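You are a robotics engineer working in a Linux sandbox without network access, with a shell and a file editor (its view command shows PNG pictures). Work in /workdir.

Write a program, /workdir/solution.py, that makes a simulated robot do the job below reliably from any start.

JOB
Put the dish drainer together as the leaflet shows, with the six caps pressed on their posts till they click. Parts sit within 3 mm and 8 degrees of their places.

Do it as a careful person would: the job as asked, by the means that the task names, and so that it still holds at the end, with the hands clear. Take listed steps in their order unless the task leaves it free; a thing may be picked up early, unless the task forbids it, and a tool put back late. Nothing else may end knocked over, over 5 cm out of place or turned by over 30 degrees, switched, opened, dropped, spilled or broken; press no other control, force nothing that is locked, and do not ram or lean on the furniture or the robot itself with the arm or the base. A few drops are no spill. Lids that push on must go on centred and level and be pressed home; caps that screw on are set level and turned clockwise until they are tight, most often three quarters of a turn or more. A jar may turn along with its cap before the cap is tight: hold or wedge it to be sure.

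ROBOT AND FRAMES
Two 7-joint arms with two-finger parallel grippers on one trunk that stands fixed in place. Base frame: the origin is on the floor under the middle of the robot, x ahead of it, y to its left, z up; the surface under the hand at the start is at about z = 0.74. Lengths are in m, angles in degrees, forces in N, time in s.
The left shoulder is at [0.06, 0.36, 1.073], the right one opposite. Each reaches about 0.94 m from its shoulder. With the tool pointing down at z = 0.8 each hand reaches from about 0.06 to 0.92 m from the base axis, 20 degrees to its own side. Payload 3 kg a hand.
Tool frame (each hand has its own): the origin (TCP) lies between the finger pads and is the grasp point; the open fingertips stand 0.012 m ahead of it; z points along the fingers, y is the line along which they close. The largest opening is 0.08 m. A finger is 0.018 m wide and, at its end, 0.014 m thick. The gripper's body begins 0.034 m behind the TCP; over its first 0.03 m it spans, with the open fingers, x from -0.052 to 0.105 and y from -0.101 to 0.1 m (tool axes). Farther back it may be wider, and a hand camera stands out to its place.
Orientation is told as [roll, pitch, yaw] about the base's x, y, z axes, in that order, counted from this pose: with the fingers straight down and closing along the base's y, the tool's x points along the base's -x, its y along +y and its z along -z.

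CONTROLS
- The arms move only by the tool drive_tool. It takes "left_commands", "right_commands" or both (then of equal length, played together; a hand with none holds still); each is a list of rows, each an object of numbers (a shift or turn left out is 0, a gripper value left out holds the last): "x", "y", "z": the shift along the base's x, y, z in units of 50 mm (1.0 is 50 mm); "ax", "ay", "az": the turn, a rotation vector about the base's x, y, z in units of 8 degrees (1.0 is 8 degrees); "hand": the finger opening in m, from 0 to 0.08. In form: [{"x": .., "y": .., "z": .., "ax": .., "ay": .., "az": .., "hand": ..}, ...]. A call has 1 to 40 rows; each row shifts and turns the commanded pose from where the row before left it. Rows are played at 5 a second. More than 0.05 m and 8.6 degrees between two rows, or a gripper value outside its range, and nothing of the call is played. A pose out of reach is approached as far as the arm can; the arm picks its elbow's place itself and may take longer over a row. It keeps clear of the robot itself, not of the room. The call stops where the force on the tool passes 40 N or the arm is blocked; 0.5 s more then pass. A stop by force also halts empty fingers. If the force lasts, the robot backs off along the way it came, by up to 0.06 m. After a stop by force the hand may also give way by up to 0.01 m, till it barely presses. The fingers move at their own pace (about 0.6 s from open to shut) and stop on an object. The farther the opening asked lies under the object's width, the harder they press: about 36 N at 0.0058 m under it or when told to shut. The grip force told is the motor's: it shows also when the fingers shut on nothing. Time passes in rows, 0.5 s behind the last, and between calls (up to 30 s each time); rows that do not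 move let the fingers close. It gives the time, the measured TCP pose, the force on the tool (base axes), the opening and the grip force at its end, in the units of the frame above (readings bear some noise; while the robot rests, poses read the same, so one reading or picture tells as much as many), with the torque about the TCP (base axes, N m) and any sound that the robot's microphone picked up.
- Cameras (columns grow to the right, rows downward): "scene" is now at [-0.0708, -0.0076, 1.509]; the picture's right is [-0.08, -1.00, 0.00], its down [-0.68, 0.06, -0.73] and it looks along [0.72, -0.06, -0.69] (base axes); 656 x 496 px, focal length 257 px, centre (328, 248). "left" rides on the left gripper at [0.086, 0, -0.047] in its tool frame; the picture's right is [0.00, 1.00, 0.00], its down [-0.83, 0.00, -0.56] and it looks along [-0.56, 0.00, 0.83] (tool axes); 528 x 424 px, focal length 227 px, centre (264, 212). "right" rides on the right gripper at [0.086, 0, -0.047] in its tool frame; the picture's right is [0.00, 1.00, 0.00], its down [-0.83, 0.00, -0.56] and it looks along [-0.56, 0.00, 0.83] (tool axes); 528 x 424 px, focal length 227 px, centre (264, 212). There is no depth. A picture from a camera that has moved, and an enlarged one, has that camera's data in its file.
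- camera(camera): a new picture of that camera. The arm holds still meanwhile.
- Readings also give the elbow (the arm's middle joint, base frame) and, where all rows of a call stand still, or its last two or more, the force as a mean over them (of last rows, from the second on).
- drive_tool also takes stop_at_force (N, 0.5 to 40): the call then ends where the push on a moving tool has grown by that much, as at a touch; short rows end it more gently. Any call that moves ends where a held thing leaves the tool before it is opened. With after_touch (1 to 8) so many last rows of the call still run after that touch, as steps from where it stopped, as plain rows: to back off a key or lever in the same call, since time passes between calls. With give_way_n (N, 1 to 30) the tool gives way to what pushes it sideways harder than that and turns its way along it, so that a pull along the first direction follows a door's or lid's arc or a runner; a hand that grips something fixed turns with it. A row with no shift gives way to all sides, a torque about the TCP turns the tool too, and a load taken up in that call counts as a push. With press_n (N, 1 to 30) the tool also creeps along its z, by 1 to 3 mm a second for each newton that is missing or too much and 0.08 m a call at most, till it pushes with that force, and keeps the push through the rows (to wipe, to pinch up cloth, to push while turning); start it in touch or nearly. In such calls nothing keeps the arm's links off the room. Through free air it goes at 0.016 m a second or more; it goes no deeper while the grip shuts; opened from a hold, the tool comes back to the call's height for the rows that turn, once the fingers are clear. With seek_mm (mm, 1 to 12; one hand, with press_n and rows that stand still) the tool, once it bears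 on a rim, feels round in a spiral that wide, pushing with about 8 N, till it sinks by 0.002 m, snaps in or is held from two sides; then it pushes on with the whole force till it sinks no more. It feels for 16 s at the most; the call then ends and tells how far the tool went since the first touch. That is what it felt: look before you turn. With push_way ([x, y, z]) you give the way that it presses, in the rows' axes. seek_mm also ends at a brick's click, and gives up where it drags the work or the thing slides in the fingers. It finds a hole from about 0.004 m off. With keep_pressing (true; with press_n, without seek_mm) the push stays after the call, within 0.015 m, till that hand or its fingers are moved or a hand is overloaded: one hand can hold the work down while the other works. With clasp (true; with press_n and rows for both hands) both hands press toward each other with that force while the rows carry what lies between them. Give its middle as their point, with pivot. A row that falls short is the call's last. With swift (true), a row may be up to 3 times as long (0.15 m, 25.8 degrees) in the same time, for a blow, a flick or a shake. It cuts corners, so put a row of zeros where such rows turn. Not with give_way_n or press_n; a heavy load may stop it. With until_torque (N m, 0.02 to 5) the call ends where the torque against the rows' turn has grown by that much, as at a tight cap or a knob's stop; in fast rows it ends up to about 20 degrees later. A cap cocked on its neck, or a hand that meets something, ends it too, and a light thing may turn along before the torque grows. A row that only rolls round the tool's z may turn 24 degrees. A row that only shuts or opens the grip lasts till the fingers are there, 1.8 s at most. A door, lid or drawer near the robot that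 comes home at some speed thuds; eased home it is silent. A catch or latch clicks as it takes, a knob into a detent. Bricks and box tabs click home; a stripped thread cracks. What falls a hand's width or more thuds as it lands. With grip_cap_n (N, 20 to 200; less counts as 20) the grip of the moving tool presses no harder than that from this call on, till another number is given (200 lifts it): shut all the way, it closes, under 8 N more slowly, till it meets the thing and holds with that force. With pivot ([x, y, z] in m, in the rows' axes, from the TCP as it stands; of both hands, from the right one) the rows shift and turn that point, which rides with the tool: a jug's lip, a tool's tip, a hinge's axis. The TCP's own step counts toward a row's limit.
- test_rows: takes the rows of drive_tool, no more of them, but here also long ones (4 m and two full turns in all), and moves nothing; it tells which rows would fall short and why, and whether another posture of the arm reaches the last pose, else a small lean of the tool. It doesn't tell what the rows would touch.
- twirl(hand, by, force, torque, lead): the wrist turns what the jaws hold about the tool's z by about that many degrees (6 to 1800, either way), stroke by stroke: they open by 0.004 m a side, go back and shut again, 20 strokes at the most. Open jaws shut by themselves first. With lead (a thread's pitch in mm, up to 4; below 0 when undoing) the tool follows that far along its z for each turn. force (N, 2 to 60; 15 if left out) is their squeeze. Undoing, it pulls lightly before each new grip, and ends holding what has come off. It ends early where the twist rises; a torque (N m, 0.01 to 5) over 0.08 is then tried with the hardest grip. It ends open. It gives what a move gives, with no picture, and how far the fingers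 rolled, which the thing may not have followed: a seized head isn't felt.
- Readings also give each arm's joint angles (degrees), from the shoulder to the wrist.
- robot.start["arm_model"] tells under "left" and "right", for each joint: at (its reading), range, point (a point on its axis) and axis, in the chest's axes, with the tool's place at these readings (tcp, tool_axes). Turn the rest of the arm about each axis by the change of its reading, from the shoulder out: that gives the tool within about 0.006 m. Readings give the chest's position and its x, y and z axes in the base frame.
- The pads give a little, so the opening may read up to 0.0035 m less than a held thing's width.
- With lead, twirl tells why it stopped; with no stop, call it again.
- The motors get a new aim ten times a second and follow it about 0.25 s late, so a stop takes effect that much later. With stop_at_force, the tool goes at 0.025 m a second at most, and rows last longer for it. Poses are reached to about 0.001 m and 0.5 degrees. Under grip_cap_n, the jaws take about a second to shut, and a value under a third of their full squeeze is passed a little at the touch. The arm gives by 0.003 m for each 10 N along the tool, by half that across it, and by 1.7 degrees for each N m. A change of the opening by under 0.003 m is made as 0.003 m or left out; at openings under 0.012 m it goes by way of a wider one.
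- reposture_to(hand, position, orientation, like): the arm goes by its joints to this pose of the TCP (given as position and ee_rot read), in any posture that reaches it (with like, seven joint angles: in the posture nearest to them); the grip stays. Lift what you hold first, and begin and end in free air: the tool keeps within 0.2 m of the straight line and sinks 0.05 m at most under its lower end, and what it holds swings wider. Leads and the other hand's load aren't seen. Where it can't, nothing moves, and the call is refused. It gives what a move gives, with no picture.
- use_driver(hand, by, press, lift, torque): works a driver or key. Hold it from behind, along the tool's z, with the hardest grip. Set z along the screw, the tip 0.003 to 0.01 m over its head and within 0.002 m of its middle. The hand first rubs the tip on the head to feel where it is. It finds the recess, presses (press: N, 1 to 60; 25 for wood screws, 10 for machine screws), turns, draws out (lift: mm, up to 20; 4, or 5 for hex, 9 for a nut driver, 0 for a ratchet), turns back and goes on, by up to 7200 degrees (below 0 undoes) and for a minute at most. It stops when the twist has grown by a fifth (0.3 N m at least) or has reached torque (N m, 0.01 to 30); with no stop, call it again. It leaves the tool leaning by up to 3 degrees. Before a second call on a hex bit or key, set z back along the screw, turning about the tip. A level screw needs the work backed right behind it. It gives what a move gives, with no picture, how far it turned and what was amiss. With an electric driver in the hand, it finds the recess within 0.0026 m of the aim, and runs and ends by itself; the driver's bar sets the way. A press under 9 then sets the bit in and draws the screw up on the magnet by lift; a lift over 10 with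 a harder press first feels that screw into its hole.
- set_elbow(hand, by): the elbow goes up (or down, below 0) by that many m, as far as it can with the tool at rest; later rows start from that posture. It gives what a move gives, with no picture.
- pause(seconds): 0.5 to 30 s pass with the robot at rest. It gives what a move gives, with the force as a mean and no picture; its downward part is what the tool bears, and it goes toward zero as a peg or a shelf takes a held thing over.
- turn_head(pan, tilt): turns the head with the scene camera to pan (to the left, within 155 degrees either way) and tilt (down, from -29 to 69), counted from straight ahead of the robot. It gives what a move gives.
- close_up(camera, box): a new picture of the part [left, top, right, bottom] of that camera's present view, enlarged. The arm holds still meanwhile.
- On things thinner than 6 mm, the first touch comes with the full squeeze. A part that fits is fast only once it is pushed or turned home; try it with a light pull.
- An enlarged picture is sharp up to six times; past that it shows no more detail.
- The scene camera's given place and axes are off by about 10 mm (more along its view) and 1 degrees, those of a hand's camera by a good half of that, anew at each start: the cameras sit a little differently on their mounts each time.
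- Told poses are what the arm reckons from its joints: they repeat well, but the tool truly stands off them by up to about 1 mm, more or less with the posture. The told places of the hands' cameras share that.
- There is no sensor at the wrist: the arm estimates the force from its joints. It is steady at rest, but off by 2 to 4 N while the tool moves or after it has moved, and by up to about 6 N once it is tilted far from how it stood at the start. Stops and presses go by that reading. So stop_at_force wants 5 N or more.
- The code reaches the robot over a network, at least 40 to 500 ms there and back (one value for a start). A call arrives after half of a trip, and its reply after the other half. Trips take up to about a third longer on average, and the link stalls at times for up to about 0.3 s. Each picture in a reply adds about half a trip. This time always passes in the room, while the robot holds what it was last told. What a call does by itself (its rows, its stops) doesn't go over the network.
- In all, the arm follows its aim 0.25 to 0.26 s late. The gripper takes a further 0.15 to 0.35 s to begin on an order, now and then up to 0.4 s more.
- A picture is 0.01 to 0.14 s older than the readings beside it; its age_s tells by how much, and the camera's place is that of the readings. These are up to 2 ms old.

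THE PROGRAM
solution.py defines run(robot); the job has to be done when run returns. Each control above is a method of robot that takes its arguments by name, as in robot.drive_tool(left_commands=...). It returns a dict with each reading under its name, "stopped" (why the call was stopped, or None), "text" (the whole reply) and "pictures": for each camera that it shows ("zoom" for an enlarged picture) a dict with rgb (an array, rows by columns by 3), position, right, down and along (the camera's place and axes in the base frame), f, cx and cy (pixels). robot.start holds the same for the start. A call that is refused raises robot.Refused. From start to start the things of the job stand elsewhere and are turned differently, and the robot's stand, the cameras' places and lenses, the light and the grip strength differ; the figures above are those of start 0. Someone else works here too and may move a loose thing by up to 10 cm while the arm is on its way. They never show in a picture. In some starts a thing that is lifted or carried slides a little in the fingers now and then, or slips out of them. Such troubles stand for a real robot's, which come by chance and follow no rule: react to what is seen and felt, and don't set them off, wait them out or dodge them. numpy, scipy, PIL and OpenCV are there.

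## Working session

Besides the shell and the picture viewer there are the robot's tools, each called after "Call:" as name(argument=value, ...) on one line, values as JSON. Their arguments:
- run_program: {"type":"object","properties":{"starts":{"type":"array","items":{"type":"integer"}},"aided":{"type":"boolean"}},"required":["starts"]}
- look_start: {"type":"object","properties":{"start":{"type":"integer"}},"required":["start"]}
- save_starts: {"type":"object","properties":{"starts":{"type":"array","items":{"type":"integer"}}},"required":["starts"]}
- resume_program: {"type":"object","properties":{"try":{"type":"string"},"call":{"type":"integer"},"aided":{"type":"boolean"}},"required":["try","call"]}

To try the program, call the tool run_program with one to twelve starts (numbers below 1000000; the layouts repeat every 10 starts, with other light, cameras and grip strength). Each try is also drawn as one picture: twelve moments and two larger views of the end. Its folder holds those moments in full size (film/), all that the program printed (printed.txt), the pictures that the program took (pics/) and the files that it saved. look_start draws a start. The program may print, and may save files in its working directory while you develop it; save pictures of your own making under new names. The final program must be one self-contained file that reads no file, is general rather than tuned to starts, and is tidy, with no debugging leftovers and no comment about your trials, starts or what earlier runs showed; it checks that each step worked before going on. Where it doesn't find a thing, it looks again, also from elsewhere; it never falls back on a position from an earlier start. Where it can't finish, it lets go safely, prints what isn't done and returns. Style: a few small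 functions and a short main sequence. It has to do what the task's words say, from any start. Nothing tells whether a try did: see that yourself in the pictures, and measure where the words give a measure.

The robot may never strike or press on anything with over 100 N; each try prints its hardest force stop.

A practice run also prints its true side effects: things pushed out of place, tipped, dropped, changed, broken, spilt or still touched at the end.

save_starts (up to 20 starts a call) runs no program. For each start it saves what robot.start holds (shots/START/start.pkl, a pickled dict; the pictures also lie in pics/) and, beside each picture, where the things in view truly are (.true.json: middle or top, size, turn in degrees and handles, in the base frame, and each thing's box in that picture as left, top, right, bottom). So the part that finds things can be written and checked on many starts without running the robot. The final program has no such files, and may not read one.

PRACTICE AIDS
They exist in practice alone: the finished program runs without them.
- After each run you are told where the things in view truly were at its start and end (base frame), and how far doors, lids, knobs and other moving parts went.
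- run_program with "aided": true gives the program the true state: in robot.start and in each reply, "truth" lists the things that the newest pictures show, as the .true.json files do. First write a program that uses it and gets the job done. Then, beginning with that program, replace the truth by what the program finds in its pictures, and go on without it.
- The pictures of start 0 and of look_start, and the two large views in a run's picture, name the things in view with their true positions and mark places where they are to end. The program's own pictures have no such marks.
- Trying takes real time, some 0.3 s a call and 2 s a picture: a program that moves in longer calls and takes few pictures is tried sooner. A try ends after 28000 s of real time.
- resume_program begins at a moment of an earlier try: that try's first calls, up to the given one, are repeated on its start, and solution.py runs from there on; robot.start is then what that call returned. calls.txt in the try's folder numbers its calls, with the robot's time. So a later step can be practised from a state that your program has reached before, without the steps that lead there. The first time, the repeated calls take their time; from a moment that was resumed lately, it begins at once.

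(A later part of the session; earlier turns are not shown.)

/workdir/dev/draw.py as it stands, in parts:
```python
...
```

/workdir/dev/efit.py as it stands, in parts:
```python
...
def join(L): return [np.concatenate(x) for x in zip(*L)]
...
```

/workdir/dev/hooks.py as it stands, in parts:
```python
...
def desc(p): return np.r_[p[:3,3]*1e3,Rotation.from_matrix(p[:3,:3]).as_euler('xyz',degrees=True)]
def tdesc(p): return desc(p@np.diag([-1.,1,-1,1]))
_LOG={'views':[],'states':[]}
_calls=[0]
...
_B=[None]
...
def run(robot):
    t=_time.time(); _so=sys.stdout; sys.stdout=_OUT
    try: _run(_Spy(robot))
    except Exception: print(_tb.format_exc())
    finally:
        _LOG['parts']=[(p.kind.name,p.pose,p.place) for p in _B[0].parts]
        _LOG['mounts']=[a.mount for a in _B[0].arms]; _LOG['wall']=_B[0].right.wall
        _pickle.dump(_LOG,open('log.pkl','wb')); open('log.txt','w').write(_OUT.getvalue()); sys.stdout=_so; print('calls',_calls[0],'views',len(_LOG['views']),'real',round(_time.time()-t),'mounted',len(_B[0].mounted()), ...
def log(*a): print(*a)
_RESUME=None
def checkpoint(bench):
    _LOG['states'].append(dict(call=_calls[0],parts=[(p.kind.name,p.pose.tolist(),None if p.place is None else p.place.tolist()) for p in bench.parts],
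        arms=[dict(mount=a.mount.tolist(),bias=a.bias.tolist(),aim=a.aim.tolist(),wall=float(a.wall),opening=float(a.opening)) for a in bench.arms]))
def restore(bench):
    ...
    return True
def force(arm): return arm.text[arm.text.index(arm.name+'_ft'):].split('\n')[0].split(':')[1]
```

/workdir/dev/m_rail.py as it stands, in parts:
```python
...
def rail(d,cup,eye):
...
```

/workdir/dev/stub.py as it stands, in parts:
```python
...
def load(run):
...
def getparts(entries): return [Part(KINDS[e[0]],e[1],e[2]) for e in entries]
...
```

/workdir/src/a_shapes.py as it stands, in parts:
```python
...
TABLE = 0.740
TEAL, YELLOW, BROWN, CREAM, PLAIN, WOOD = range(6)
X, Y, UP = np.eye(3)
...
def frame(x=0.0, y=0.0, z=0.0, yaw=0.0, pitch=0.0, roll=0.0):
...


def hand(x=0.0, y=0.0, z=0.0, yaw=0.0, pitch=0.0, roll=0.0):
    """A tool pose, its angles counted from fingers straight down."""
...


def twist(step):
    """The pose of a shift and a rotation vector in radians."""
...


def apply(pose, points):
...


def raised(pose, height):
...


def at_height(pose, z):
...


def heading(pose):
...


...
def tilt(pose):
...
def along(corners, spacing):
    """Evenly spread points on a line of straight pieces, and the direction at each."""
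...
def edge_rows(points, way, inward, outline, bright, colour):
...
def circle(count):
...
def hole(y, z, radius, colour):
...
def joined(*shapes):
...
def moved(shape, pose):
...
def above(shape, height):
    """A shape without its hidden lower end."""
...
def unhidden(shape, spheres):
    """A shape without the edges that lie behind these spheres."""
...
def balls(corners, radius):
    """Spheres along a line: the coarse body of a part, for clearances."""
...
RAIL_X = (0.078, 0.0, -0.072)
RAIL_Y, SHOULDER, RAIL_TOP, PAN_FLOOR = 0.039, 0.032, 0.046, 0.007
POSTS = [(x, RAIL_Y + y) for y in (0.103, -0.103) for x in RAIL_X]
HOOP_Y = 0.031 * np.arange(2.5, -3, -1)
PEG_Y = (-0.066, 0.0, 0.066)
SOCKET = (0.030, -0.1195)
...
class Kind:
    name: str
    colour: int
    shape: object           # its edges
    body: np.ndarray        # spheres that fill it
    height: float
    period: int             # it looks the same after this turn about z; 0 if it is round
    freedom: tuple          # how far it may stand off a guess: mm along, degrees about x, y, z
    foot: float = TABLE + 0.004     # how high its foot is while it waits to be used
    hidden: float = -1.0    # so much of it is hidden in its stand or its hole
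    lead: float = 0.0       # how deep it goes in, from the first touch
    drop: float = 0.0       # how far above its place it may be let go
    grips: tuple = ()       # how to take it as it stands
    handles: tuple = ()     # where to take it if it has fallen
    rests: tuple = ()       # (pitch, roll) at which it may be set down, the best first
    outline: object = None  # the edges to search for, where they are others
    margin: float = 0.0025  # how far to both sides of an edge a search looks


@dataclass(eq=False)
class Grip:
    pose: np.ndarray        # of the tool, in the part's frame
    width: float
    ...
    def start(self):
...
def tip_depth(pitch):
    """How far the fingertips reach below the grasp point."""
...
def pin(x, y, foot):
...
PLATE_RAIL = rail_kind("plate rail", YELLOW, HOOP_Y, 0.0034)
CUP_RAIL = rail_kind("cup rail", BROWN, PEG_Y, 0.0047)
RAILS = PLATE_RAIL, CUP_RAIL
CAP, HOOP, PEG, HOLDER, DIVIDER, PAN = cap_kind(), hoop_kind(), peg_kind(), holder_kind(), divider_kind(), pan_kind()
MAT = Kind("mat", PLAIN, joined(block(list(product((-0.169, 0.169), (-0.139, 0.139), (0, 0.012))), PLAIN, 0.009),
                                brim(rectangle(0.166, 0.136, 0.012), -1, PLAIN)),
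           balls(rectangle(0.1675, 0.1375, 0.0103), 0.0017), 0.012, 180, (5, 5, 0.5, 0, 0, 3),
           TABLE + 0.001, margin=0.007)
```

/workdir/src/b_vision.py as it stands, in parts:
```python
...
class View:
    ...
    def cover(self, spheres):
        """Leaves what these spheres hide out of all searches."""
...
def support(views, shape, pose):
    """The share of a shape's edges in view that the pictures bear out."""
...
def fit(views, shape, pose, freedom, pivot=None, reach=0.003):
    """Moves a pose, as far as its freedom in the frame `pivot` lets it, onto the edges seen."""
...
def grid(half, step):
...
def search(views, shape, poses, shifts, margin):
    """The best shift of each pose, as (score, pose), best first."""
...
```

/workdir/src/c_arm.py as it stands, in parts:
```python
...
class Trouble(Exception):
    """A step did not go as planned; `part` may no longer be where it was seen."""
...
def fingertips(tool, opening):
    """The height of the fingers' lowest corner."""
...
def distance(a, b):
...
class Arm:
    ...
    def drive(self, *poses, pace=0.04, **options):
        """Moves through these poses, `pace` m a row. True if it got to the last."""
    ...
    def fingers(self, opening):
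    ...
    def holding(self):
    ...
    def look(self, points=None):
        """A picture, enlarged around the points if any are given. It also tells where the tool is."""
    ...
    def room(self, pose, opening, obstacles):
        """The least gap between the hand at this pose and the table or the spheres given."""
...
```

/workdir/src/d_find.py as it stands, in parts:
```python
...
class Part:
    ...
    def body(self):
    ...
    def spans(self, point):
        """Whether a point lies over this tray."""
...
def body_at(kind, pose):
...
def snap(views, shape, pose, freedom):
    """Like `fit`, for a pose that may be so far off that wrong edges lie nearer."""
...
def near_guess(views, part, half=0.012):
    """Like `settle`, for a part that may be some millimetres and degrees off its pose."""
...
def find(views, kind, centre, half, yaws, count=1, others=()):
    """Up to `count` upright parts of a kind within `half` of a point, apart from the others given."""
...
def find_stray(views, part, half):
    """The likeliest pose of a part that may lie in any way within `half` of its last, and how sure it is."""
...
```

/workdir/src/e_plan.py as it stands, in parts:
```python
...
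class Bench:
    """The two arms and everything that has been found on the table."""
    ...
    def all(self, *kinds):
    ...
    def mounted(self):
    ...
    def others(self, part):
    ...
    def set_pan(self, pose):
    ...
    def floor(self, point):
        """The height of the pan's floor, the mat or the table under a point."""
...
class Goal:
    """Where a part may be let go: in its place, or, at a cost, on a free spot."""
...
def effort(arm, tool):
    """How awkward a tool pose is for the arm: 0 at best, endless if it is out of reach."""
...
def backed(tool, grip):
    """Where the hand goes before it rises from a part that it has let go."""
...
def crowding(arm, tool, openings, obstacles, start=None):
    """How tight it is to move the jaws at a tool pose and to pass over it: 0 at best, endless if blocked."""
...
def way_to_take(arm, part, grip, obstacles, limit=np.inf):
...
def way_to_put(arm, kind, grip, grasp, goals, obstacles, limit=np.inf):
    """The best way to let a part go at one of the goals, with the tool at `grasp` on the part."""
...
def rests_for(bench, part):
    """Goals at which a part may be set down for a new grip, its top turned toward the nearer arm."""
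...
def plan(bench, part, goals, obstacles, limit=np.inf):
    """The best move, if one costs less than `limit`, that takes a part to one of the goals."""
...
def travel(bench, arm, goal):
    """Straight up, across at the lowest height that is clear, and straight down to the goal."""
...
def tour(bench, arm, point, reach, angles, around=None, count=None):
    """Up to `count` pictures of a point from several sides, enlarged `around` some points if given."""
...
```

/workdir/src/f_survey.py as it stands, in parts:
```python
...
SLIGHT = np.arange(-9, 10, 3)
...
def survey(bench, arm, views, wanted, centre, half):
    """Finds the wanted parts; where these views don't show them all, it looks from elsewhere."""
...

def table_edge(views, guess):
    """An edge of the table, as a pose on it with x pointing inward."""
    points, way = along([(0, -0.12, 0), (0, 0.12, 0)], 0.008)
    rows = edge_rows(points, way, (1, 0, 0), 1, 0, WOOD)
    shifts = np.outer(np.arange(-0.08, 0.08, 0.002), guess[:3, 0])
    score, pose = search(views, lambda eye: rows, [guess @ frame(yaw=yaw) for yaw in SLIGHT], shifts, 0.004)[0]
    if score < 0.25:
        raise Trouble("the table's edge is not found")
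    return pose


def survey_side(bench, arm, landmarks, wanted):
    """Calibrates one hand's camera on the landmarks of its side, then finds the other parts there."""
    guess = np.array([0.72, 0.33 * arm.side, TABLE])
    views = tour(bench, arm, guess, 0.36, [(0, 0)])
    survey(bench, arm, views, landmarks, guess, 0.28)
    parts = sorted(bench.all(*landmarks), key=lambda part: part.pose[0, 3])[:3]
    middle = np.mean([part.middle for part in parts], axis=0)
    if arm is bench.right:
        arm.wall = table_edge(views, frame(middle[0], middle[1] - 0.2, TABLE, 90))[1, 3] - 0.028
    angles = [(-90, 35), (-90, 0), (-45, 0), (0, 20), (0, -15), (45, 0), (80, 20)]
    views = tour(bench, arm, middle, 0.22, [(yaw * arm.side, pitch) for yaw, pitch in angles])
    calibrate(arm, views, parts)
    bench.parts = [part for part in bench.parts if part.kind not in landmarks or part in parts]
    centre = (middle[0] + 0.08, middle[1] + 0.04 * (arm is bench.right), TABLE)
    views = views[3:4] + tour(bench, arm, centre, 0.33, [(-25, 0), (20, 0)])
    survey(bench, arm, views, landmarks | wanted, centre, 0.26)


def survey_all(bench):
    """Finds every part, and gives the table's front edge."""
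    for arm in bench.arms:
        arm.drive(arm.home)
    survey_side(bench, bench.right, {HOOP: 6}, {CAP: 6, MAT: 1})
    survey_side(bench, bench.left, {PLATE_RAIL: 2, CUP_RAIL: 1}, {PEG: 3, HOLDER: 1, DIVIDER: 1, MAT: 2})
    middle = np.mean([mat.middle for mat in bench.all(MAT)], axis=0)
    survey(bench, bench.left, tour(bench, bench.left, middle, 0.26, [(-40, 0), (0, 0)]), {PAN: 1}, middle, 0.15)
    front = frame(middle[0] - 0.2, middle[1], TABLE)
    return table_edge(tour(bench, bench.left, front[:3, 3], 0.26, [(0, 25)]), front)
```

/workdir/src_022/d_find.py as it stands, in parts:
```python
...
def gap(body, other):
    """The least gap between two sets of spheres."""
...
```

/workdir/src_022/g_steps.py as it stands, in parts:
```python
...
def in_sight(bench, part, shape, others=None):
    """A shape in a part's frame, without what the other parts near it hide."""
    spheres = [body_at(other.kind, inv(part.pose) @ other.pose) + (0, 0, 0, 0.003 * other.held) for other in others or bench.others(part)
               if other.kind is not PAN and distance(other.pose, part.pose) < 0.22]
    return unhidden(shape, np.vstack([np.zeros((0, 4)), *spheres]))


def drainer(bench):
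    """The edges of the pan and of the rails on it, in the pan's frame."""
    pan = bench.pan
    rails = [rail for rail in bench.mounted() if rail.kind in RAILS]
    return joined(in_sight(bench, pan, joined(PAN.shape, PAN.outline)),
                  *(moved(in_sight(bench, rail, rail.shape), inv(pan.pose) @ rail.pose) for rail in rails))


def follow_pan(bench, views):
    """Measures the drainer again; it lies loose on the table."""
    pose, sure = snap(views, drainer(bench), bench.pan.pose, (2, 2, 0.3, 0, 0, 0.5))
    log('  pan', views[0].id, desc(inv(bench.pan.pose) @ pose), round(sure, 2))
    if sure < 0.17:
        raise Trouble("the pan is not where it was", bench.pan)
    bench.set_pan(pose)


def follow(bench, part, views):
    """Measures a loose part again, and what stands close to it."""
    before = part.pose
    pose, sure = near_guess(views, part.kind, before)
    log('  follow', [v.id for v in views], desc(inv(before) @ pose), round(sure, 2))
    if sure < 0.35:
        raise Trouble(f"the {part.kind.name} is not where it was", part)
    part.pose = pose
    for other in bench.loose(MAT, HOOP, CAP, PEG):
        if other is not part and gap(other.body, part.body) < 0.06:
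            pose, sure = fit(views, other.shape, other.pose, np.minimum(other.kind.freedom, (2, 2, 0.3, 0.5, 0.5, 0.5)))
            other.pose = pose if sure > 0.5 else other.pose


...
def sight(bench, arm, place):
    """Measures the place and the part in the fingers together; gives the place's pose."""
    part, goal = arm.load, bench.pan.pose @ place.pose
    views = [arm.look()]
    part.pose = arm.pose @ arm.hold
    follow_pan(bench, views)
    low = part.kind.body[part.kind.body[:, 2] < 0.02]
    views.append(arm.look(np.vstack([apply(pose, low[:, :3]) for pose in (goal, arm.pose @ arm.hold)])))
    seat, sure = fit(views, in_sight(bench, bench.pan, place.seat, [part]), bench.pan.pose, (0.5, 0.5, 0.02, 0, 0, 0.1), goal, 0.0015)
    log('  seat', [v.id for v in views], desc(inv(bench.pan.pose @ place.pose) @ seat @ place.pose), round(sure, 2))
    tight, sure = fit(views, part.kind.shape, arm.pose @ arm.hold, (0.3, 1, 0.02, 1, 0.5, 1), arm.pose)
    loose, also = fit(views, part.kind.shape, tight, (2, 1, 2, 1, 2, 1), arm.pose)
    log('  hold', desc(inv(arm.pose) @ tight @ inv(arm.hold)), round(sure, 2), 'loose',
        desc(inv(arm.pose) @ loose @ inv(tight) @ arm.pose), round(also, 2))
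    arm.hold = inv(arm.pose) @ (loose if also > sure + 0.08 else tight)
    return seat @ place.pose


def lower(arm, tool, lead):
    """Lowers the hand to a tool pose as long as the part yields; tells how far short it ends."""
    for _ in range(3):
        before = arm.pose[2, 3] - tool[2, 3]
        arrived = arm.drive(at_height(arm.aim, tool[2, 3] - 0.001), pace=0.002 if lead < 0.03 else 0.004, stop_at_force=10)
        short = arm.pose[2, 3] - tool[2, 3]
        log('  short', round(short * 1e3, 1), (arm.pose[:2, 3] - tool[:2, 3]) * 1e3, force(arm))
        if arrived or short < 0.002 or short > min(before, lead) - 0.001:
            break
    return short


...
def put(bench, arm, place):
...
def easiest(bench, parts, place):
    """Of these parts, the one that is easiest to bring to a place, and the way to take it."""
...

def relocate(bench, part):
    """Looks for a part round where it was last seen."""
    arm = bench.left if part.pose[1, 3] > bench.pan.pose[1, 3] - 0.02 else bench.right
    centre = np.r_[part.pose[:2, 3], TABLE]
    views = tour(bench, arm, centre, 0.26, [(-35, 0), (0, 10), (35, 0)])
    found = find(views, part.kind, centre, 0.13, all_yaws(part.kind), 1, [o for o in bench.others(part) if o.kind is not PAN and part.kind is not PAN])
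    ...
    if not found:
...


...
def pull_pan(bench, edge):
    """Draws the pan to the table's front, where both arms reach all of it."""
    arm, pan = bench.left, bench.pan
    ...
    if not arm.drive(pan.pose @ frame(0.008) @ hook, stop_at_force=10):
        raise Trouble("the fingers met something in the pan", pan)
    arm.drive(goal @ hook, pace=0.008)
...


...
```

```bash
cd /workdir; cat > src/g_handle.py <<'E'


# ---------------------------------------------------------------- keeping track

def in_sight(bench, part, shape, others=None):
    """A shape in a part's frame, without what the other parts near it hide."""
    spheres = [body_at(other.kind, inv(part.pose) @ other.pose) + (0, 0, 0, 0.003 * other.held)
               for other in others or bench.others(part) if distance(other.pose, part.pose) < 0.22]
    return unhidden(shape, np.vstack([np.zeros((0, 4)), *spheres]))


def drainer(bench):
    """The edges of the pan and of the rails on it, in the pan's frame."""
    pan = bench.pan
    rails = [rail for rail in bench.mounted() if rail.kind in RAILS]
    return joined(in_sight(bench, pan, joined(PAN.shape, PAN.outline)),
                  *(moved(in_sight(bench, rail, rail.shape), inv(pan.pose) @ rail.pose) for rail in rails))


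def follow_pan(bench, views):
    """Measures the drainer again; it lies loose on the table."""
    pan = bench.pan
    pose, sure = snap(views, drainer(bench), pan.pose, (2, 2, 0.3, 0, 0, 0.5))
    log('  pan', views[0].id, desc(inv(pan.pose) @ pose), round(sure, 2))
    if sure > 0.17:
        bench.set_pan(pose)
    elif not pan.checked:
        raise Trouble("the pan is not where it was", pan)


def follow(bench, part, views):
    """Measures a loose part again, and what stands close to it."""
    pose, sure = near_guess(views, part)
    log('  follow', [v.id for v in views], desc(inv(part.pose) @ pose), round(sure, 2))
    if sure < (0.2 if part.checked else 0.7 if part.kind in RAILS else 0.45):
        raise Trouble(f"the {part.kind.name} is not where it was", part)
    part.pose = pose
    for other in bench.loose(MAT, HOOP, CAP, PEG):
        if other is not part and gap(other.body, part.body) < 0.06:
            pose, sure = fit(views, other.shape, other.pose, np.minimum(other.freedom, (2, 2, 0.3, 0.5, 0.5, 0.5)))
            other.pose = pose if sure > 0.5 else other.pose


def look_round(bench, part, reach, around=None):
    """Pictures of where a part was from several sides, without the known parts of its colour."""
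    nearer = bench.arms[int(part.middle[1] < 0)]
    arm = bench.arms[nearer is bench.left] if nearer.load else nearer
    angles = [(-45, 0), (0, 25), (45, 0), (-90, 10), (90, 10), (0, 0), (-25, -15), (25, -15), (0, -30)]
    views = tour(bench, arm, part.middle, reach, angles, around, 4)
    for view, other in product(views, bench.others(part)):
        if other.kind.colour == part.kind.colour and not other.held:
            view.cover(other.body + (0, 0, 0, 0.002))
    return views


def relocate_pan(bench):
    pan = bench.pan
    yaws = heading(pan.pose) + np.arange(-32, 33, 4)
    found = find(look_round(bench, pan, 0.3), replace(PAN, shape=drainer(bench)), pan.middle, 0.13, yaws)
    log('  relocate pan', [desc(inv(pan.pose) @ f.pose) for f in found])
    if not found:
        raise Trouble("the pan is not to be found")
    bench.set_pan(found[0].pose)


def relocate(bench, part):
    """Looks for a part round where it was last seen, then farther off; one that isn't found is given up."""
    part.stray, last = True, part.pose
    for half in (0.14, 0.14, 0.3):
        part.pose = last
        views = look_round(bench, part, 0.15 + 0.8 * half)
        part.pose, sure = find_stray(views, part, half)
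        log('  relocate', part.kind.name, [v.id for v in views], desc(last), desc(part.pose), round(sure, 2))
        if sure > 0.25:
            views = look_round(bench, part, 0.2, part.body)
            part.pose, sure = find_stray(views, part, 0.02 + part.kind.size / 2)
            log('  closer', [v.id for v in views], desc(part.pose), round(sure, 2))
            if sure > 0.4:
                return
    bench.parts.remove(part)


def find_missing(bench):
    for part in sorted(bench.parts, key=lambda part: part.kind is not PAN):
        if part.missing:
            relocate_pan(bench) if part.kind is PAN else relocate(bench, part)
            part.missing, part.checked = False, True


# ---------------------------------------------------------------- handling one part

@dataclass(eq=False)
class Place:
    kind: Kind
    pose: np.ndarray    # in the pan's frame
    seat: object        # the edges, in the pan's frame, that tell best where it is
    after: tuple = RAILS
    steps: int = 30     # so many more steps may be spent on it

    def goal(self, bench):
        return Goal(bench.pan.pose @ self.pose, self.kind.drop)


def touch_down(arm, tool, force=10):
    """Moves gently to a tool pose; true if it gets there or nearly so."""
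    return arm.drive(tool, stop_at_force=force) or distance(arm.pose, tool) < 0.003


def pick(bench, move):
    arm, grip, part, name = move.take.arm, move.grip, move.part, move.part.kind.name
    part.pose = part.pose @ move.take.turn
    arm.opening = grip.opening
    travel(bench, arm, raised(part.pose @ grip.start, 0.05))
    views = [arm.look()]
    follow(bench, part, views)
    tool = part.pose @ grip.start
    if grip.fallen:
        tool = raised(tool, fingertips(move.take.tool, grip.opening) - fingertips(tool, grip.opening))
    if crowding(arm, tool, grip.shutting, bench.obstacles(part)) > move.take.cost + 10:
        raise Trouble(f"the {name} is too tight to take this way")
    if not (arm.drive(raised(tool, 0.022)) and touch_down(arm, tool)):
        arm.refused.append(tool)
        raise Trouble(f"the fingers met something at the {name}", part)
    views.append(arm.look(part.body))
    part.pose = fit(views, part.shape, part.pose, part.freedom, reach=0.002)[0]
    offset, sure = inv(arm.pose) @ part.pose @ grip.pose, support(views[1:], part.shape, part.pose)
    log('  grasp', views[-1].id, desc(offset), round(sure, 2))
    if sure < 0.15 and not part.checked:
        raise Trouble(f"the {name} is not between the fingers", part)
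    arm.fingers(0.0)
    pitch = Rotation.from_matrix(offset[:3, :3]).as_rotvec()[1]
    arm.load, arm.grip, arm.jams, part.held, part.checked = part, grip, 0, True, False
    arm.hold = twist([offset[0, 3], 0, offset[2, 3], 0, pitch, 0]) @ inv(grip.pose)
    log('  width', arm.width)
    if not arm.holding():
        raise Trouble(f"the fingers missed the {name}")
    if not arm.drive(raised(arm.aim, max(part.kind.hidden, 0) + 0.008), pace=0.006):
        raise Trouble(f"the {name} did not come up")


def measure_hold(arm, views):
    """Measures how the part sits in the fingers; it may have slid or turned between the pads."""
    shape, give = arm.load.kind.shape, 3 if arm.grip.fallen else 1
    tight, sure = fit(views, shape, arm.pose @ arm.hold, (0.3, 1, 0.02, 1, 0.5, 1), arm.pose)
    turned = [arm.pose @ frame(pitch=pitch) @ arm.hold for pitch in range(-15, 16, 3)]
    slid = search(views, shape, turned, grid(0.012, 0.0015) @ arm.pose[:3, [0, 2, 1]].T, 0.0015)[0][1]
    loose, also = max((fit(views, shape, start, (2, 1, 2, give, 2, give), arm.pose) for start in (tight, slid)),
                      key=lambda entry: entry[1])
    log('  hold', desc(inv(arm.pose) @ tight @ inv(arm.hold)), round(sure, 2), 'loose',
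        desc(inv(arm.pose) @ loose @ inv(tight) @ arm.pose), round(also, 2))
    arm.load.pose = loose if also > sure + 0.08 else tight
    arm.hold = inv(arm.pose) @ arm.load.pose


def sight(bench, arm, place):
    """Measures the place and the part in the fingers together; gives the place's pose."""
    part, pan = arm.load, bench.pan
    views = [arm.look()]
    part.pose = arm.pose @ arm.hold
    follow_pan(bench, views)
    goal, low = pan.pose @ place.pose, part.kind.body[part.kind.body[:, 2] < 0.02, :3]
    views.append(arm.look(np.vstack([apply(pose, low) for pose in (goal, part.pose)])))
    measure_hold(arm, views)
    seat, sure = fit(views, in_sight(bench, pan, place.seat, [part]), pan.pose, (0.5, 0.5, 0.02, 0, 0, 0.1), goal, 0.0015)
    log('  seat', [v.id for v in views], desc(inv(goal) @ seat @ place.pose), round(sure, 2))
    return seat @ place.pose


def lower(arm, tool, lead):
    """Lowers the hand to a tool pose as long as the part yields; tells how far short it ends."""
    for _ in range(3):
        before = arm.pose[2, 3] - tool[2, 3]
        arrived = arm.drive(at_height(arm.aim, tool[2, 3] - 0.001), pace=0.002 if lead < 0.03 else 0.004, stop_at_force=10)
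        short = arm.pose[2, 3] - tool[2, 3]
        log('  short', round(short * 1e3, 1), (arm.pose[:2, 3] - tool[:2, 3]) * 1e3, force(arm))
        if arrived or short < 0.002 or short > min(before, lead) - 0.001:
            break
    return short


def insert(bench, arm, place, way):
    """Brings the held part over its place and lowers it in, feeling round for the hole."""
    part, lead, grip = arm.load, place.kind.lead, arm.grip
    travel(bench, arm, raised(way.tool, lead + 0.008 - way.drop))
    for shift in [(0, 0, 0), (0, 0, 0), *0.0013 * circle(6)]:
        if not arm.holding():
            raise Trouble(f"the {part.kind.name} has slipped out")
        tool = sight(bench, arm, place) @ frame(*shift) @ way.turn @ inv(arm.hold)
        log('  correct', desc(inv(raised(tool, lead + 0.008)) @ arm.aim))
        end = raised(tool, way.drop)
        if effort(arm, end) + crowding(arm, end, [grip.loose], bench.obstacles(part), backed(end, grip)) > way.cost + 25:
            raise Trouble(f"the {part.kind.name} has slid in the fingers")
        arm.drive(raised(tool, lead + 0.004))
        if lower(arm, end, lead - way.drop) < max(0.002, lead - way.drop - 0.004):
            return
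        arm.drive(raised(tool, lead + 0.008), pace=0.006)
    arm.jams += 1
    raise Trouble(f"the {part.kind.name} does not go in")


def press(arm, depth):
    """Pushes down step by step until something snaps."""
    for _ in range(round(depth / 0.002)):
        if arm.snapped or not arm.drive(raised(arm.aim, -0.002)):
            break
        log('   press', round(arm.pose[2, 3] * 1e3, 1), force(arm))


def release(arm):
    """Lets the part go and lifts the hand clear of it; where it ends up has still to be seen."""
    part, grip = arm.load, arm.grip
    arm.drive(at_height(arm.aim, arm.pose[2, 3]))
    arm.fingers(grip.loose)
    part.pose, part.held, part.missing, arm.load = arm.pose @ arm.hold, False, True, None
    back = backed(arm.aim, grip)
    arm.drive(back, at_height(back, max(part.body[:, 2].max() + 0.035, back[2, 3] + 0.03)), pace=0.012)


def inspect(bench, arm, part, place):
    """Measures a part that has been let go in its place."""
    views = [arm.look()]
    part.pose = place.goal(bench).pose
    follow_pan(bench, views)
    views.append(arm.look(part.body))
    goal, shape, lean = place.goal(bench).pose, in_sight(bench, part, above(part.kind.shape, part.kind.hidden)), part.kind not in RAILS
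    low = fit(views, shape, goal, (0.5, 0.5, 0.5, lean, lean, 0.5), reach=0.002)
    high = search(views, shape, [goal], np.outer(np.arange(0.002, part.kind.lead + 0.002, 0.001), UP), 0.001)[0][1]
    high = fit(views, shape, high, (0.5, 0.5, 2, 2, 2, 1), reach=0.002)
    part.pose, sure = high if high[1] > low[1] + 0.08 else low
    log('  inspect', [v.id for v in views], desc(inv(goal) @ low[0]), round(low[1], 2), desc(inv(goal) @ high[0]), round(high[1], 2))
    part.missing = sure < 0.35 or not seated(part, goal)


def seated(part, goal):
    offset = inv(goal) @ part.pose
    x, y, z = apply(offset, (0, 0, part.kind.height / 2)) - (0, 0, part.kind.height / 2)
    turned = part.kind.period and abs(offset[1, 1]) < np.cos(np.radians(6))
    return np.hypot(x, y) < 0.003 and -0.004 < z < 0.0025 and tilt(offset) < 8 and not turned


def deliver(bench, arm, place):
    """Puts the held part into its place, or, where that can't be done with this grip, down on a free spot."""
    part, direct = arm.load, place.goal(bench)
    goals = [direct] * (part.kind is place.kind and arm.jams < 2 and place.steps > 3) + rests_for(bench, part)
    way = way_to_put(arm, part.kind, arm.grip, inv(arm.hold), goals, bench.obstacles(part))
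    if way is None:
        raise Trouble(f"the {part.kind.name} can't be put down as it is held")
    log('  way', round(way.cost, 1), way.goal.cost, round(way.drop, 3), tdesc(way.tool))
    if way.goal is not direct:
        travel(bench, arm, raised(way.tool, 0.025))
        touch_down(arm, way.tool, 7)
        return release(arm)
    arm.snapped = False
    insert(bench, arm, place, way)
    if part.kind is CAP:
        press(arm, 0.014)
        part.snapped = arm.snapped
    release(arm)
    inspect(bench, arm, part, place)


def press_home(bench, cap):
    """Presses a cap that sits on its post but has not snapped, with the shut fingertips."""
    touches = [Grip(hand(0, 0, CAP.height + tip_depth(pitch), 0, pitch), 0.0, 0.001) for pitch in (0, -15, 15, -30, 30)]
    ways = [way_to_take(arm, cap, touch, bench.obstacles(cap)) for arm, touch in product(bench.arms, touches)]
    way = min(filter(None, ways), key=lambda way: way.cost, default=None)
    if way:
        arm = way.arm
        arm.opening, arm.snapped = 0.0, False
        travel(bench, arm, raised(way.tool, 0.02))
        arm.drive(raised(way.tool, -0.002), pace=0.002, stop_at_force=8)
        press(arm, 0.014)
        cap.snapped = arm.snapped
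        arm.drive(raised(way.tool, 0.04))


def slide_clear(bench, rail, goal):
    """Slides a rail under the fingertips to where it can be taken; false if there is no such place."""
    arm, obstacles = bench.left, bench.obstacles(rail)
    rail.pose = rail.pose @ frame(yaw=180 * (abs(heading(rail.pose)) > 90))
    touches = [hand(0, y, 0.014 + tip_depth(pitch), 0, pitch) for pitch in (-20, -12, 0) for y in (0, 0.012, 0.025)]
    touch = max(touches, key=lambda touch: arm.room(rail.pose @ touch, 0.06, obstacles))
    for shift in (-0.07, -0.05, -0.03, 0.03, 0.05):
        swept = np.vstack([body_at(rail.kind, rail.pose @ frame(x)) for x in np.linspace(0, shift, 8)[1:]])
        if gap(swept, obstacles) > 0.001 and plan(bench, replace(rail, pose=rail.pose @ frame(shift)), [goal], obstacles):
            break
    else:
        return False
    log('slide', shift, tdesc(touch), arm.room(rail.pose @ touch, 0.06, obstacles))
    arm.opening = 0.06
    travel(bench, arm, raised(rail.pose @ touch, 0.04))
    follow(bench, rail, [arm.look()])
    arm.drive(raised(rail.pose @ touch, 0.005))
    arm.drive(raised(rail.pose @ touch, -0.002), pace=0.002)
    rail.pose = rail.pose @ frame(shift)
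    arm.drive(raised(rail.pose @ touch, -0.002), pace=0.006, press_n=8, push_way=[0, 0, -1])
    arm.drive(raised(arm.aim, 0.06))
    follow(bench, rail, [arm.look()])
    return True


def fetch(bench, place):
    """Takes up a part for this place, first one that lies on the drainer; false if none can be got at."""
    parts, goal = sorted(bench.loose(place.kind), key=lambda part: part.middle[0]), place.goal(bench)
    move = easiest(bench, [part for part in parts if bench.pan.spans(part.middle)], goal) or easiest(bench, parts, goal)
    if place.kind in RAILS and (move is None or move.cost > 20):
        if any(tilt(rail.pose) < 10 and not bench.pan.spans(rail.middle) and slide_clear(bench, rail, goal) for rail in parts):
            return True
    if move:
        log(place.kind.name, move.take.arm.name, 'call', _calls[0], 'cost', round(move.cost, 1), move.put.goal.cost, tdesc(move.take.tool), move.grip.opening, move.grip.slide, 'put', tdesc(move.put.tool))
        pick(bench, move)
    else: log('NO WAY', place.kind.name)
    return move is not None


def pull_pan(bench):
    """Draws the pan to the table's front, where both arms reach all of it."""
    arm, pan = bench.left, bench.pan
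    hook = hand(-0.091, 0.005, 0.011 + tip_depth(-15), 0, -15)
    inside = frame(0.008) @ hook
    arm.opening = 0.05
    travel(bench, arm, raised(pan.pose @ inside, 0.05))
    follow_pan(bench, [arm.look()])
    if not (arm.drive(raised(pan.pose @ inside, 0.015)) and touch_down(arm, pan.pose @ inside)):
        raise Trouble("the fingers met something in the pan", pan)
    pan.pose = frame(bench.front + 0.10, *pan.pose[1:3, 3], heading(pan.pose))
    arm.drive(pan.pose @ hook, pace=0.008)
    arm.drive(arm.aim @ inv(hook) @ inside, raised(arm.aim @ inv(hook) @ inside, 0.06), pace=0.015)
    pose, sure = near_guess(tour(bench, arm, pan.middle, 0.24, [(-30, 10)]), pan)
    log('pulled', desc(inv(pan.pose) @ pose), sure)
    if sure < 0.5:
        raise Trouble("the pan has not come along", pan)
    pan.pose = pose


def recover(bench, trouble):
    """Gets the hands clear after a trouble and notes what may have moved."""
    if trouble.part:
        trouble.part.missing = True
    for arm in bench.arms:
        if arm.load and not arm.holding():
            part, arm.load = arm.load, None
            part.pose, part.held, part.missing = arm.pose @ arm.hold, False, True
            part.pose = raised(part.pose, bench.floor(part.middle) + 0.015 - part.middle[2])
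            arm.fingers(min(arm.width + 0.012, 0.08))
        if arm.aim[2, 3] < TABLE + 0.17:
            arm.drive(at_height(arm.aim, TABLE + 0.17), pace=0.015)
E
rm src/g_steps.py
cat > src/z_run.py <<'E'


# ---------------------------------------------------------------- the job

def places():
    """All places, in the leaflet's order."""
    rails = [Place(kind, frame(x, RAIL_Y, SHOULDER), PAN.shape, ()) for kind, x in zip((PLATE_RAIL, PLATE_RAIL, CUP_RAIL), RAIL_X)]
    rear, middle, front = (moved(place.kind.shape, place.pose) for place in rails)
    return [*rails,
            *(Place(CAP, frame(x, y, RAIL_TOP), pin(x, y, RAIL_TOP)) for x, y in POSTS),
            *(Place(HOOP, frame(RAIL_X[0] / 2, RAIL_Y + y, RAIL_TOP - 0.012), joined(rear, middle)) for y in HOOP_Y),
            *(Place(PEG, frame(RAIL_X[2], RAIL_Y + y, RAIL_TOP - 0.012), front) for y in PEG_Y),
            Place(HOLDER, frame(*SOCKET, PAN_FLOOR), PAN.shape),
            Place(DIVIDER, frame(*SOCKET, PAN_FLOOR + 0.003), moved(HOLDER.shape, frame(*SOCKET, PAN_FLOOR)), (HOLDER,))]


def secure(bench, part, place):
    """Finishes a part that has been seen to sit in its place."""
    if part.kind is CAP and not part.snapped:
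        press_home(bench, part)
    part.pose, part.place, part.stray = place.goal(bench).pose, place.pose, False
    bench.pan.checked = False
    for arm in bench.arms:
        arm.refused.clear()


def mount(bench, place):
    """Brings a part to this place, getting over troubles on the way; false if that can't be done now."""
    while place.steps > 0:
        try:
            find_missing(bench)
            sitting = [part for part in bench.loose(place.kind) if seated(part, place.goal(bench).pose)]
            if bench.busy:
                deliver(bench, bench.busy, place)
            elif sitting:
                secure(bench, sitting[0], place)
                return True
            elif not bench.mounted() and bench.pan.pose[0, 3] > bench.front + 0.125:
                pull_pan(bench)
            elif place.steps < 6 or not fetch(bench, place):
                break
        except Trouble as trouble:
            log('TROUBLE', trouble, 'call', _calls[0])
            recover(bench, trouble)
        place.steps -= 1
    return False


def assemble(bench, todo):
    """Fills the places in their order; one that can't be filled now is tried again after the next."""
    while todo:
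        checkpoint(bench, todo)
        ready = (place for place in todo if not any(other.kind in place.after for other in todo))
        done = next((place for place in ready if mount(bench, place)), None)
        if done is None:
            return
        todo.remove(done)


def clear_hands(bench):
    """Sets down what is still held and takes both hands away from the drainer."""
    for arm in bench.arms:
        if arm.load:
            arm.drive(at_height(arm.aim, TABLE), stop_at_force=6)
            release(arm)
        try:
            travel(bench, arm, arm.home)
        except Trouble as trouble:
            print(f"Hands not clear: {trouble}.")


def run(robot):
    bench, todo = Bench(robot), places()
    try:
        if not restore(bench, todo):
            survey_all(bench)
        assemble(bench, todo)
    except (Trouble, robot.Refused) as trouble:
        print(f"Stopped: {trouble}.")
    clear_hands(bench)
    undone = [f"{place.kind.name} not put in" for place in todo]
    undone += ["cap has not clicked" for part in bench.mounted() if part.kind is CAP and not part.snapped]
    print("Not done: " + ", ".join(undone) + "." if undone else "The dish drainer is put together.")
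E
python3 - <<'E'
def sub(f,a,b):
    s=open(f).read(); assert s.count(a)==1,(f,a); open(f,'w').write(s.replace(a,b))
F='/workdir/src/f_survey.py'
s=open(F).read(); i=s.index('def survey_all')
s=s[:i]+'''def keep_out(bench, middle):
    """Spheres for the stands that the parts wait in, and for the leaflet behind the pan."""
    stands = [part.body[part.kind.body[:, 2] < part.kind.hidden - 0.001] + (0, 0, 0, 0.002) for part in bench.parts]
    leaflet = [balls(middle + [(0.26, -0.2, z), (0.26, 0.2, z)], 0.04) for z in np.arange(0.03, 0.3, 0.05)]
    return np.vstack(stands + leaflet)


def survey_all(bench):
    """Finds every part and the table's front edge."""
    for arm in bench.arms:
        arm.drive(arm.home)
    survey_side(bench, bench.right, {HOOP: 6}, {CAP: 6, MAT: 1})
    survey_side(bench, bench.left, {PLATE_RAIL: 2, CUP_RAIL: 1}, {PEG: 3, HOLDER: 1, DIVIDER: 1, MAT: 2})
    middle = np.mean([mat.middle for mat in bench.all(MAT)], axis=0)
    survey(bench, bench.left, tour(bench, bench.left, middle, 0.26, [(-40, 0), (0, 0)]), {PAN: 1}, middle, 0.15)
    bench.fixed = keep_out(bench, middle)
    bench.front = table_edge(bench, bench.left, [], frame(middle[0] - 0.2, middle[1], TABLE))[0]
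'''
i=s.index('def table_edge'); j=s.index('def survey_side')
s=s[:i]+'''def table_edge(bench, arm, views, guess):
    """A point on the edge of the table that is near a guess, whose x points inward."""
    points, way = along([(0, -0.12, 0), (0, 0.12, 0)], 0.008)
    rows = edge_rows(points, way, X, 1, 0, WOOD)
    shifts = np.outer(np.arange(-0.08, 0.08, 0.002), guess[:3, 0])
    for angles in ((0, 25), (20 * arm.side, 0), (-20 * arm.side, 10)):
        views = views or tour(bench, arm, guess[:3, 3], 0.26, [angles])
        score, pose = search(views, lambda eye: rows, [guess @ frame(yaw=yaw) for yaw in SLIGHT], shifts, 0.004)[0]
        if score > 0.25:
            return pose[:3, 3]
        views = []
    raise Trouble("the table's edge is not found")


'''+s[j:]
s=s.replace("table_edge(views, frame(middle[0], middle[1] - 0.2, TABLE, 90))[1, 3] - 0.028","table_edge(bench, arm, views, frame(middle[0], middle[1] - 0.2, TABLE, 90))[1] - 0.028")
open(F,'w').write(s)
A='/workdir/src/a_shapes.py'
sub(A,'''a search looks
''','''a search looks

    @property
    def size(self):
        return norm(np.ptp(self.body[:, :3], axis=0)) + 2 * self.body[:, 3].max()
''')
E
sed -n '/^def collect/,/^def survey/p' src/f_survey.py
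```

```text
def collect(bench, views, wanted, centre, half, yaws=usual_yaws):
    """Adds what is still missing of the wanted {kind: number}; true if nothing is missing then."""
    for kind, count in wanted.items():
        missing = count - len(bench.all(kind))
        if missing > 0:
            others = bench.all(MAT) if kind is MAT else bench.others(None)
            bench.parts += find(views, kind, centre, half, yaws(kind), missing, others)
    return all(len(bench.all(kind)) >= count for kind, count in wanted.items())


def survey(bench, arm, views, wanted, centre, half):
```

```bash
cd /workdir; python3 - <<'E'
s=open('dev/hooks.py').read()
i=s.index('def checkpoint'); j=s.index('def force')
s=s[:i]+'''def checkpoint(bench,todo):
    if not bench.mounted(): return
    _LOG['states'].append(dict(call=_calls[0],fixed=bench.fixed.round(4).tolist(),front=float(bench.front),parts=[(p.kind.name,p.pose.tolist(),None if p.place is None else p.place.tolist(),p.stray) for p in bench.parts],
        arms=[dict(mount=a.mount.tolist(),bias=a.bias.tolist(),aim=a.aim.tolist(),wall=float(a.wall),opening=float(a.opening)) for a in bench.arms]))
def restore(bench,todo):
    if _RESUME is None: return False
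    K={k.name:k for k in (PLATE_RAIL,CUP_RAIL,CAP,HOOP,PEG,HOLDER,DIVIDER,PAN,MAT)}
    bench.parts=[Part(K[e[0]],np.array(e[1]),None if e[2] is None else np.array(e[2]),snapped=e[2] is not None,stray=len(e)>3 and e[3]) for e in _RESUME['parts']]
    bench.fixed=np.array(_RESUME['fixed']); bench.front=_RESUME['front']
    todo[:]=[pl for pl in todo if not any(np.allclose(pl.pose,p.place) for p in bench.mounted())]
    for a,d in zip(bench.arms,_RESUME['arms']):
        for k,v in d.items(): setattr(a,k,np.array(v) if isinstance(v,list) else v)
    bench.left.robot.start.setdefault('pictures',{})
    for h in ('left','right'): bench.left.robot.start['pictures'][h]=dict(f=226.8,rgb=np.zeros((424,528,3)))
    _calls[0]=_RESUME['call']
    return True
'''+s[j:]
s=s.replace("_LOG['mounts']=","_LOG['fixed']=_B[0].fixed; _LOG['front']=_B[0].front; _LOG['mounts']=")
s=s.replace("""[l[8:60] for l in _OUT.getvalue().split('\\n') if l.startswith('TROUBLE')][:6],_OUT.getvalue()[-90:] if 'Traceback' in _OUT.getvalue() else '')""","""'troubles',_OUT.getvalue().count('TROUBLE'),_OUT.getvalue()[-70:].split('\\n')[-2])""")
open('dev/hooks.py','w').write(s)
E
cat > dev/bench.py <<'E'
exec(open('/workdir/dev/stub.py').read())
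def log(*a): pass
def mkbench(L,parts=None):
    st=pickle.load(open('/workdir/shots/0/start.pkl','rb')); b=Bench(types.SimpleNamespace(start=st)); b.right.wall=L.get('wall',-.65)
    b.parts=getparts([v for v in L['views'] if any(p[0]=='pan' for p in v['parts'])][0]['parts'])
    b.fixed=keep_out(b,np.mean([m.middle for m in b.all(MAT)],axis=0)); b.parts=getparts(parts or L['parts']); b.front=L.get('front') or b.pan.pose[0,3]-.105
    return b
def state(L,n): return [s for s in L['states'] if sum(p[2] is not None for p in s['parts'])==n][0]
def at(run,n):
    L=load(run); return mkbench(L,[(e[0],np.array(e[1]),None if e[2] is None else np.array(e[2])) for e in state(L,n)['parts']])
confirmed=lambda *a: True
def said(m): return m and f"{m.take.arm.name} c{m.cost:.1f} take{m.take.cost:.1f} rest{m.put.goal.cost} {tdesc(m.take.tool).round()} put {tdesc(m.put.tool).round()} drop{m.put.drop:.3f} o{m.grip.opening:.3f} s{m.grip.slide:.3f}"
E
cat > dev/resume.py <<'E'
# resume.py RUN n : writes dev/state.py (a hook) for the checkpoint with n parts mounted
exec(open('/workdir/dev/bench.py').read())
L=load(sys.argv[1]); s=dict(state(L,int(sys.argv[2])))
if 'fixed' not in s: b=mkbench(L); s.update(fixed=b.fixed.round(4).tolist(),front=float(b.front))
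open('/workdir/dev/state.py','w').write('_RESUME='+repr(s)+'\n'); print('call',s['call'])
E
cat > dev/t18.py <<'E'
exec(open('/workdir/dev/bench.py').read())
for r in sys.argv[1:]:
    L=load(r); b=mkbench(L); n=len(b.mounted()); pl=places()[n]
    t=time.time(); m=easiest(b,b.loose(pl.kind),pl.goal(b)); print(r,n,pl.kind.name,said(m),round(time.time()-t,1))
E
for r in 022_start31 022_start33 022_start36 021_start22; do python3 dev/t18.py $r & done; wait; nproc
```

```text
022_start33 8 cap right c23.3 take13.0 rest0.0 [ 858. -315.  760.   -0.   42.  105.] put [571. -24. 806.   0.  42.  90.] drop0.000 o0.050 s0.012 7.8
021_start22 8 cap right c21.2 take8.0 rest0.0 [ 814. -464.  762.   -0.  -12.   90.] put [574. -73. 804.  -0. -12.  90.] drop0.000 o0.042 s0.008 11.3
022_start31 8 cap right c27.6 take14.9 rest0.0 [ 812. -581.  762.   -0.   -6.   90.] put [ 577. -173.  804.   -0.   -6.   91.] drop0.000 o0.074 s-0.024 12.3
022_start36 8 cap right c14.6 take10.7 rest0.0 [ 611. -429.  763.   -0.   30.  180.] put [577. -76. 805.  -0.  30.  91.] drop0.000 o0.032 s0.000 12.8
2
```

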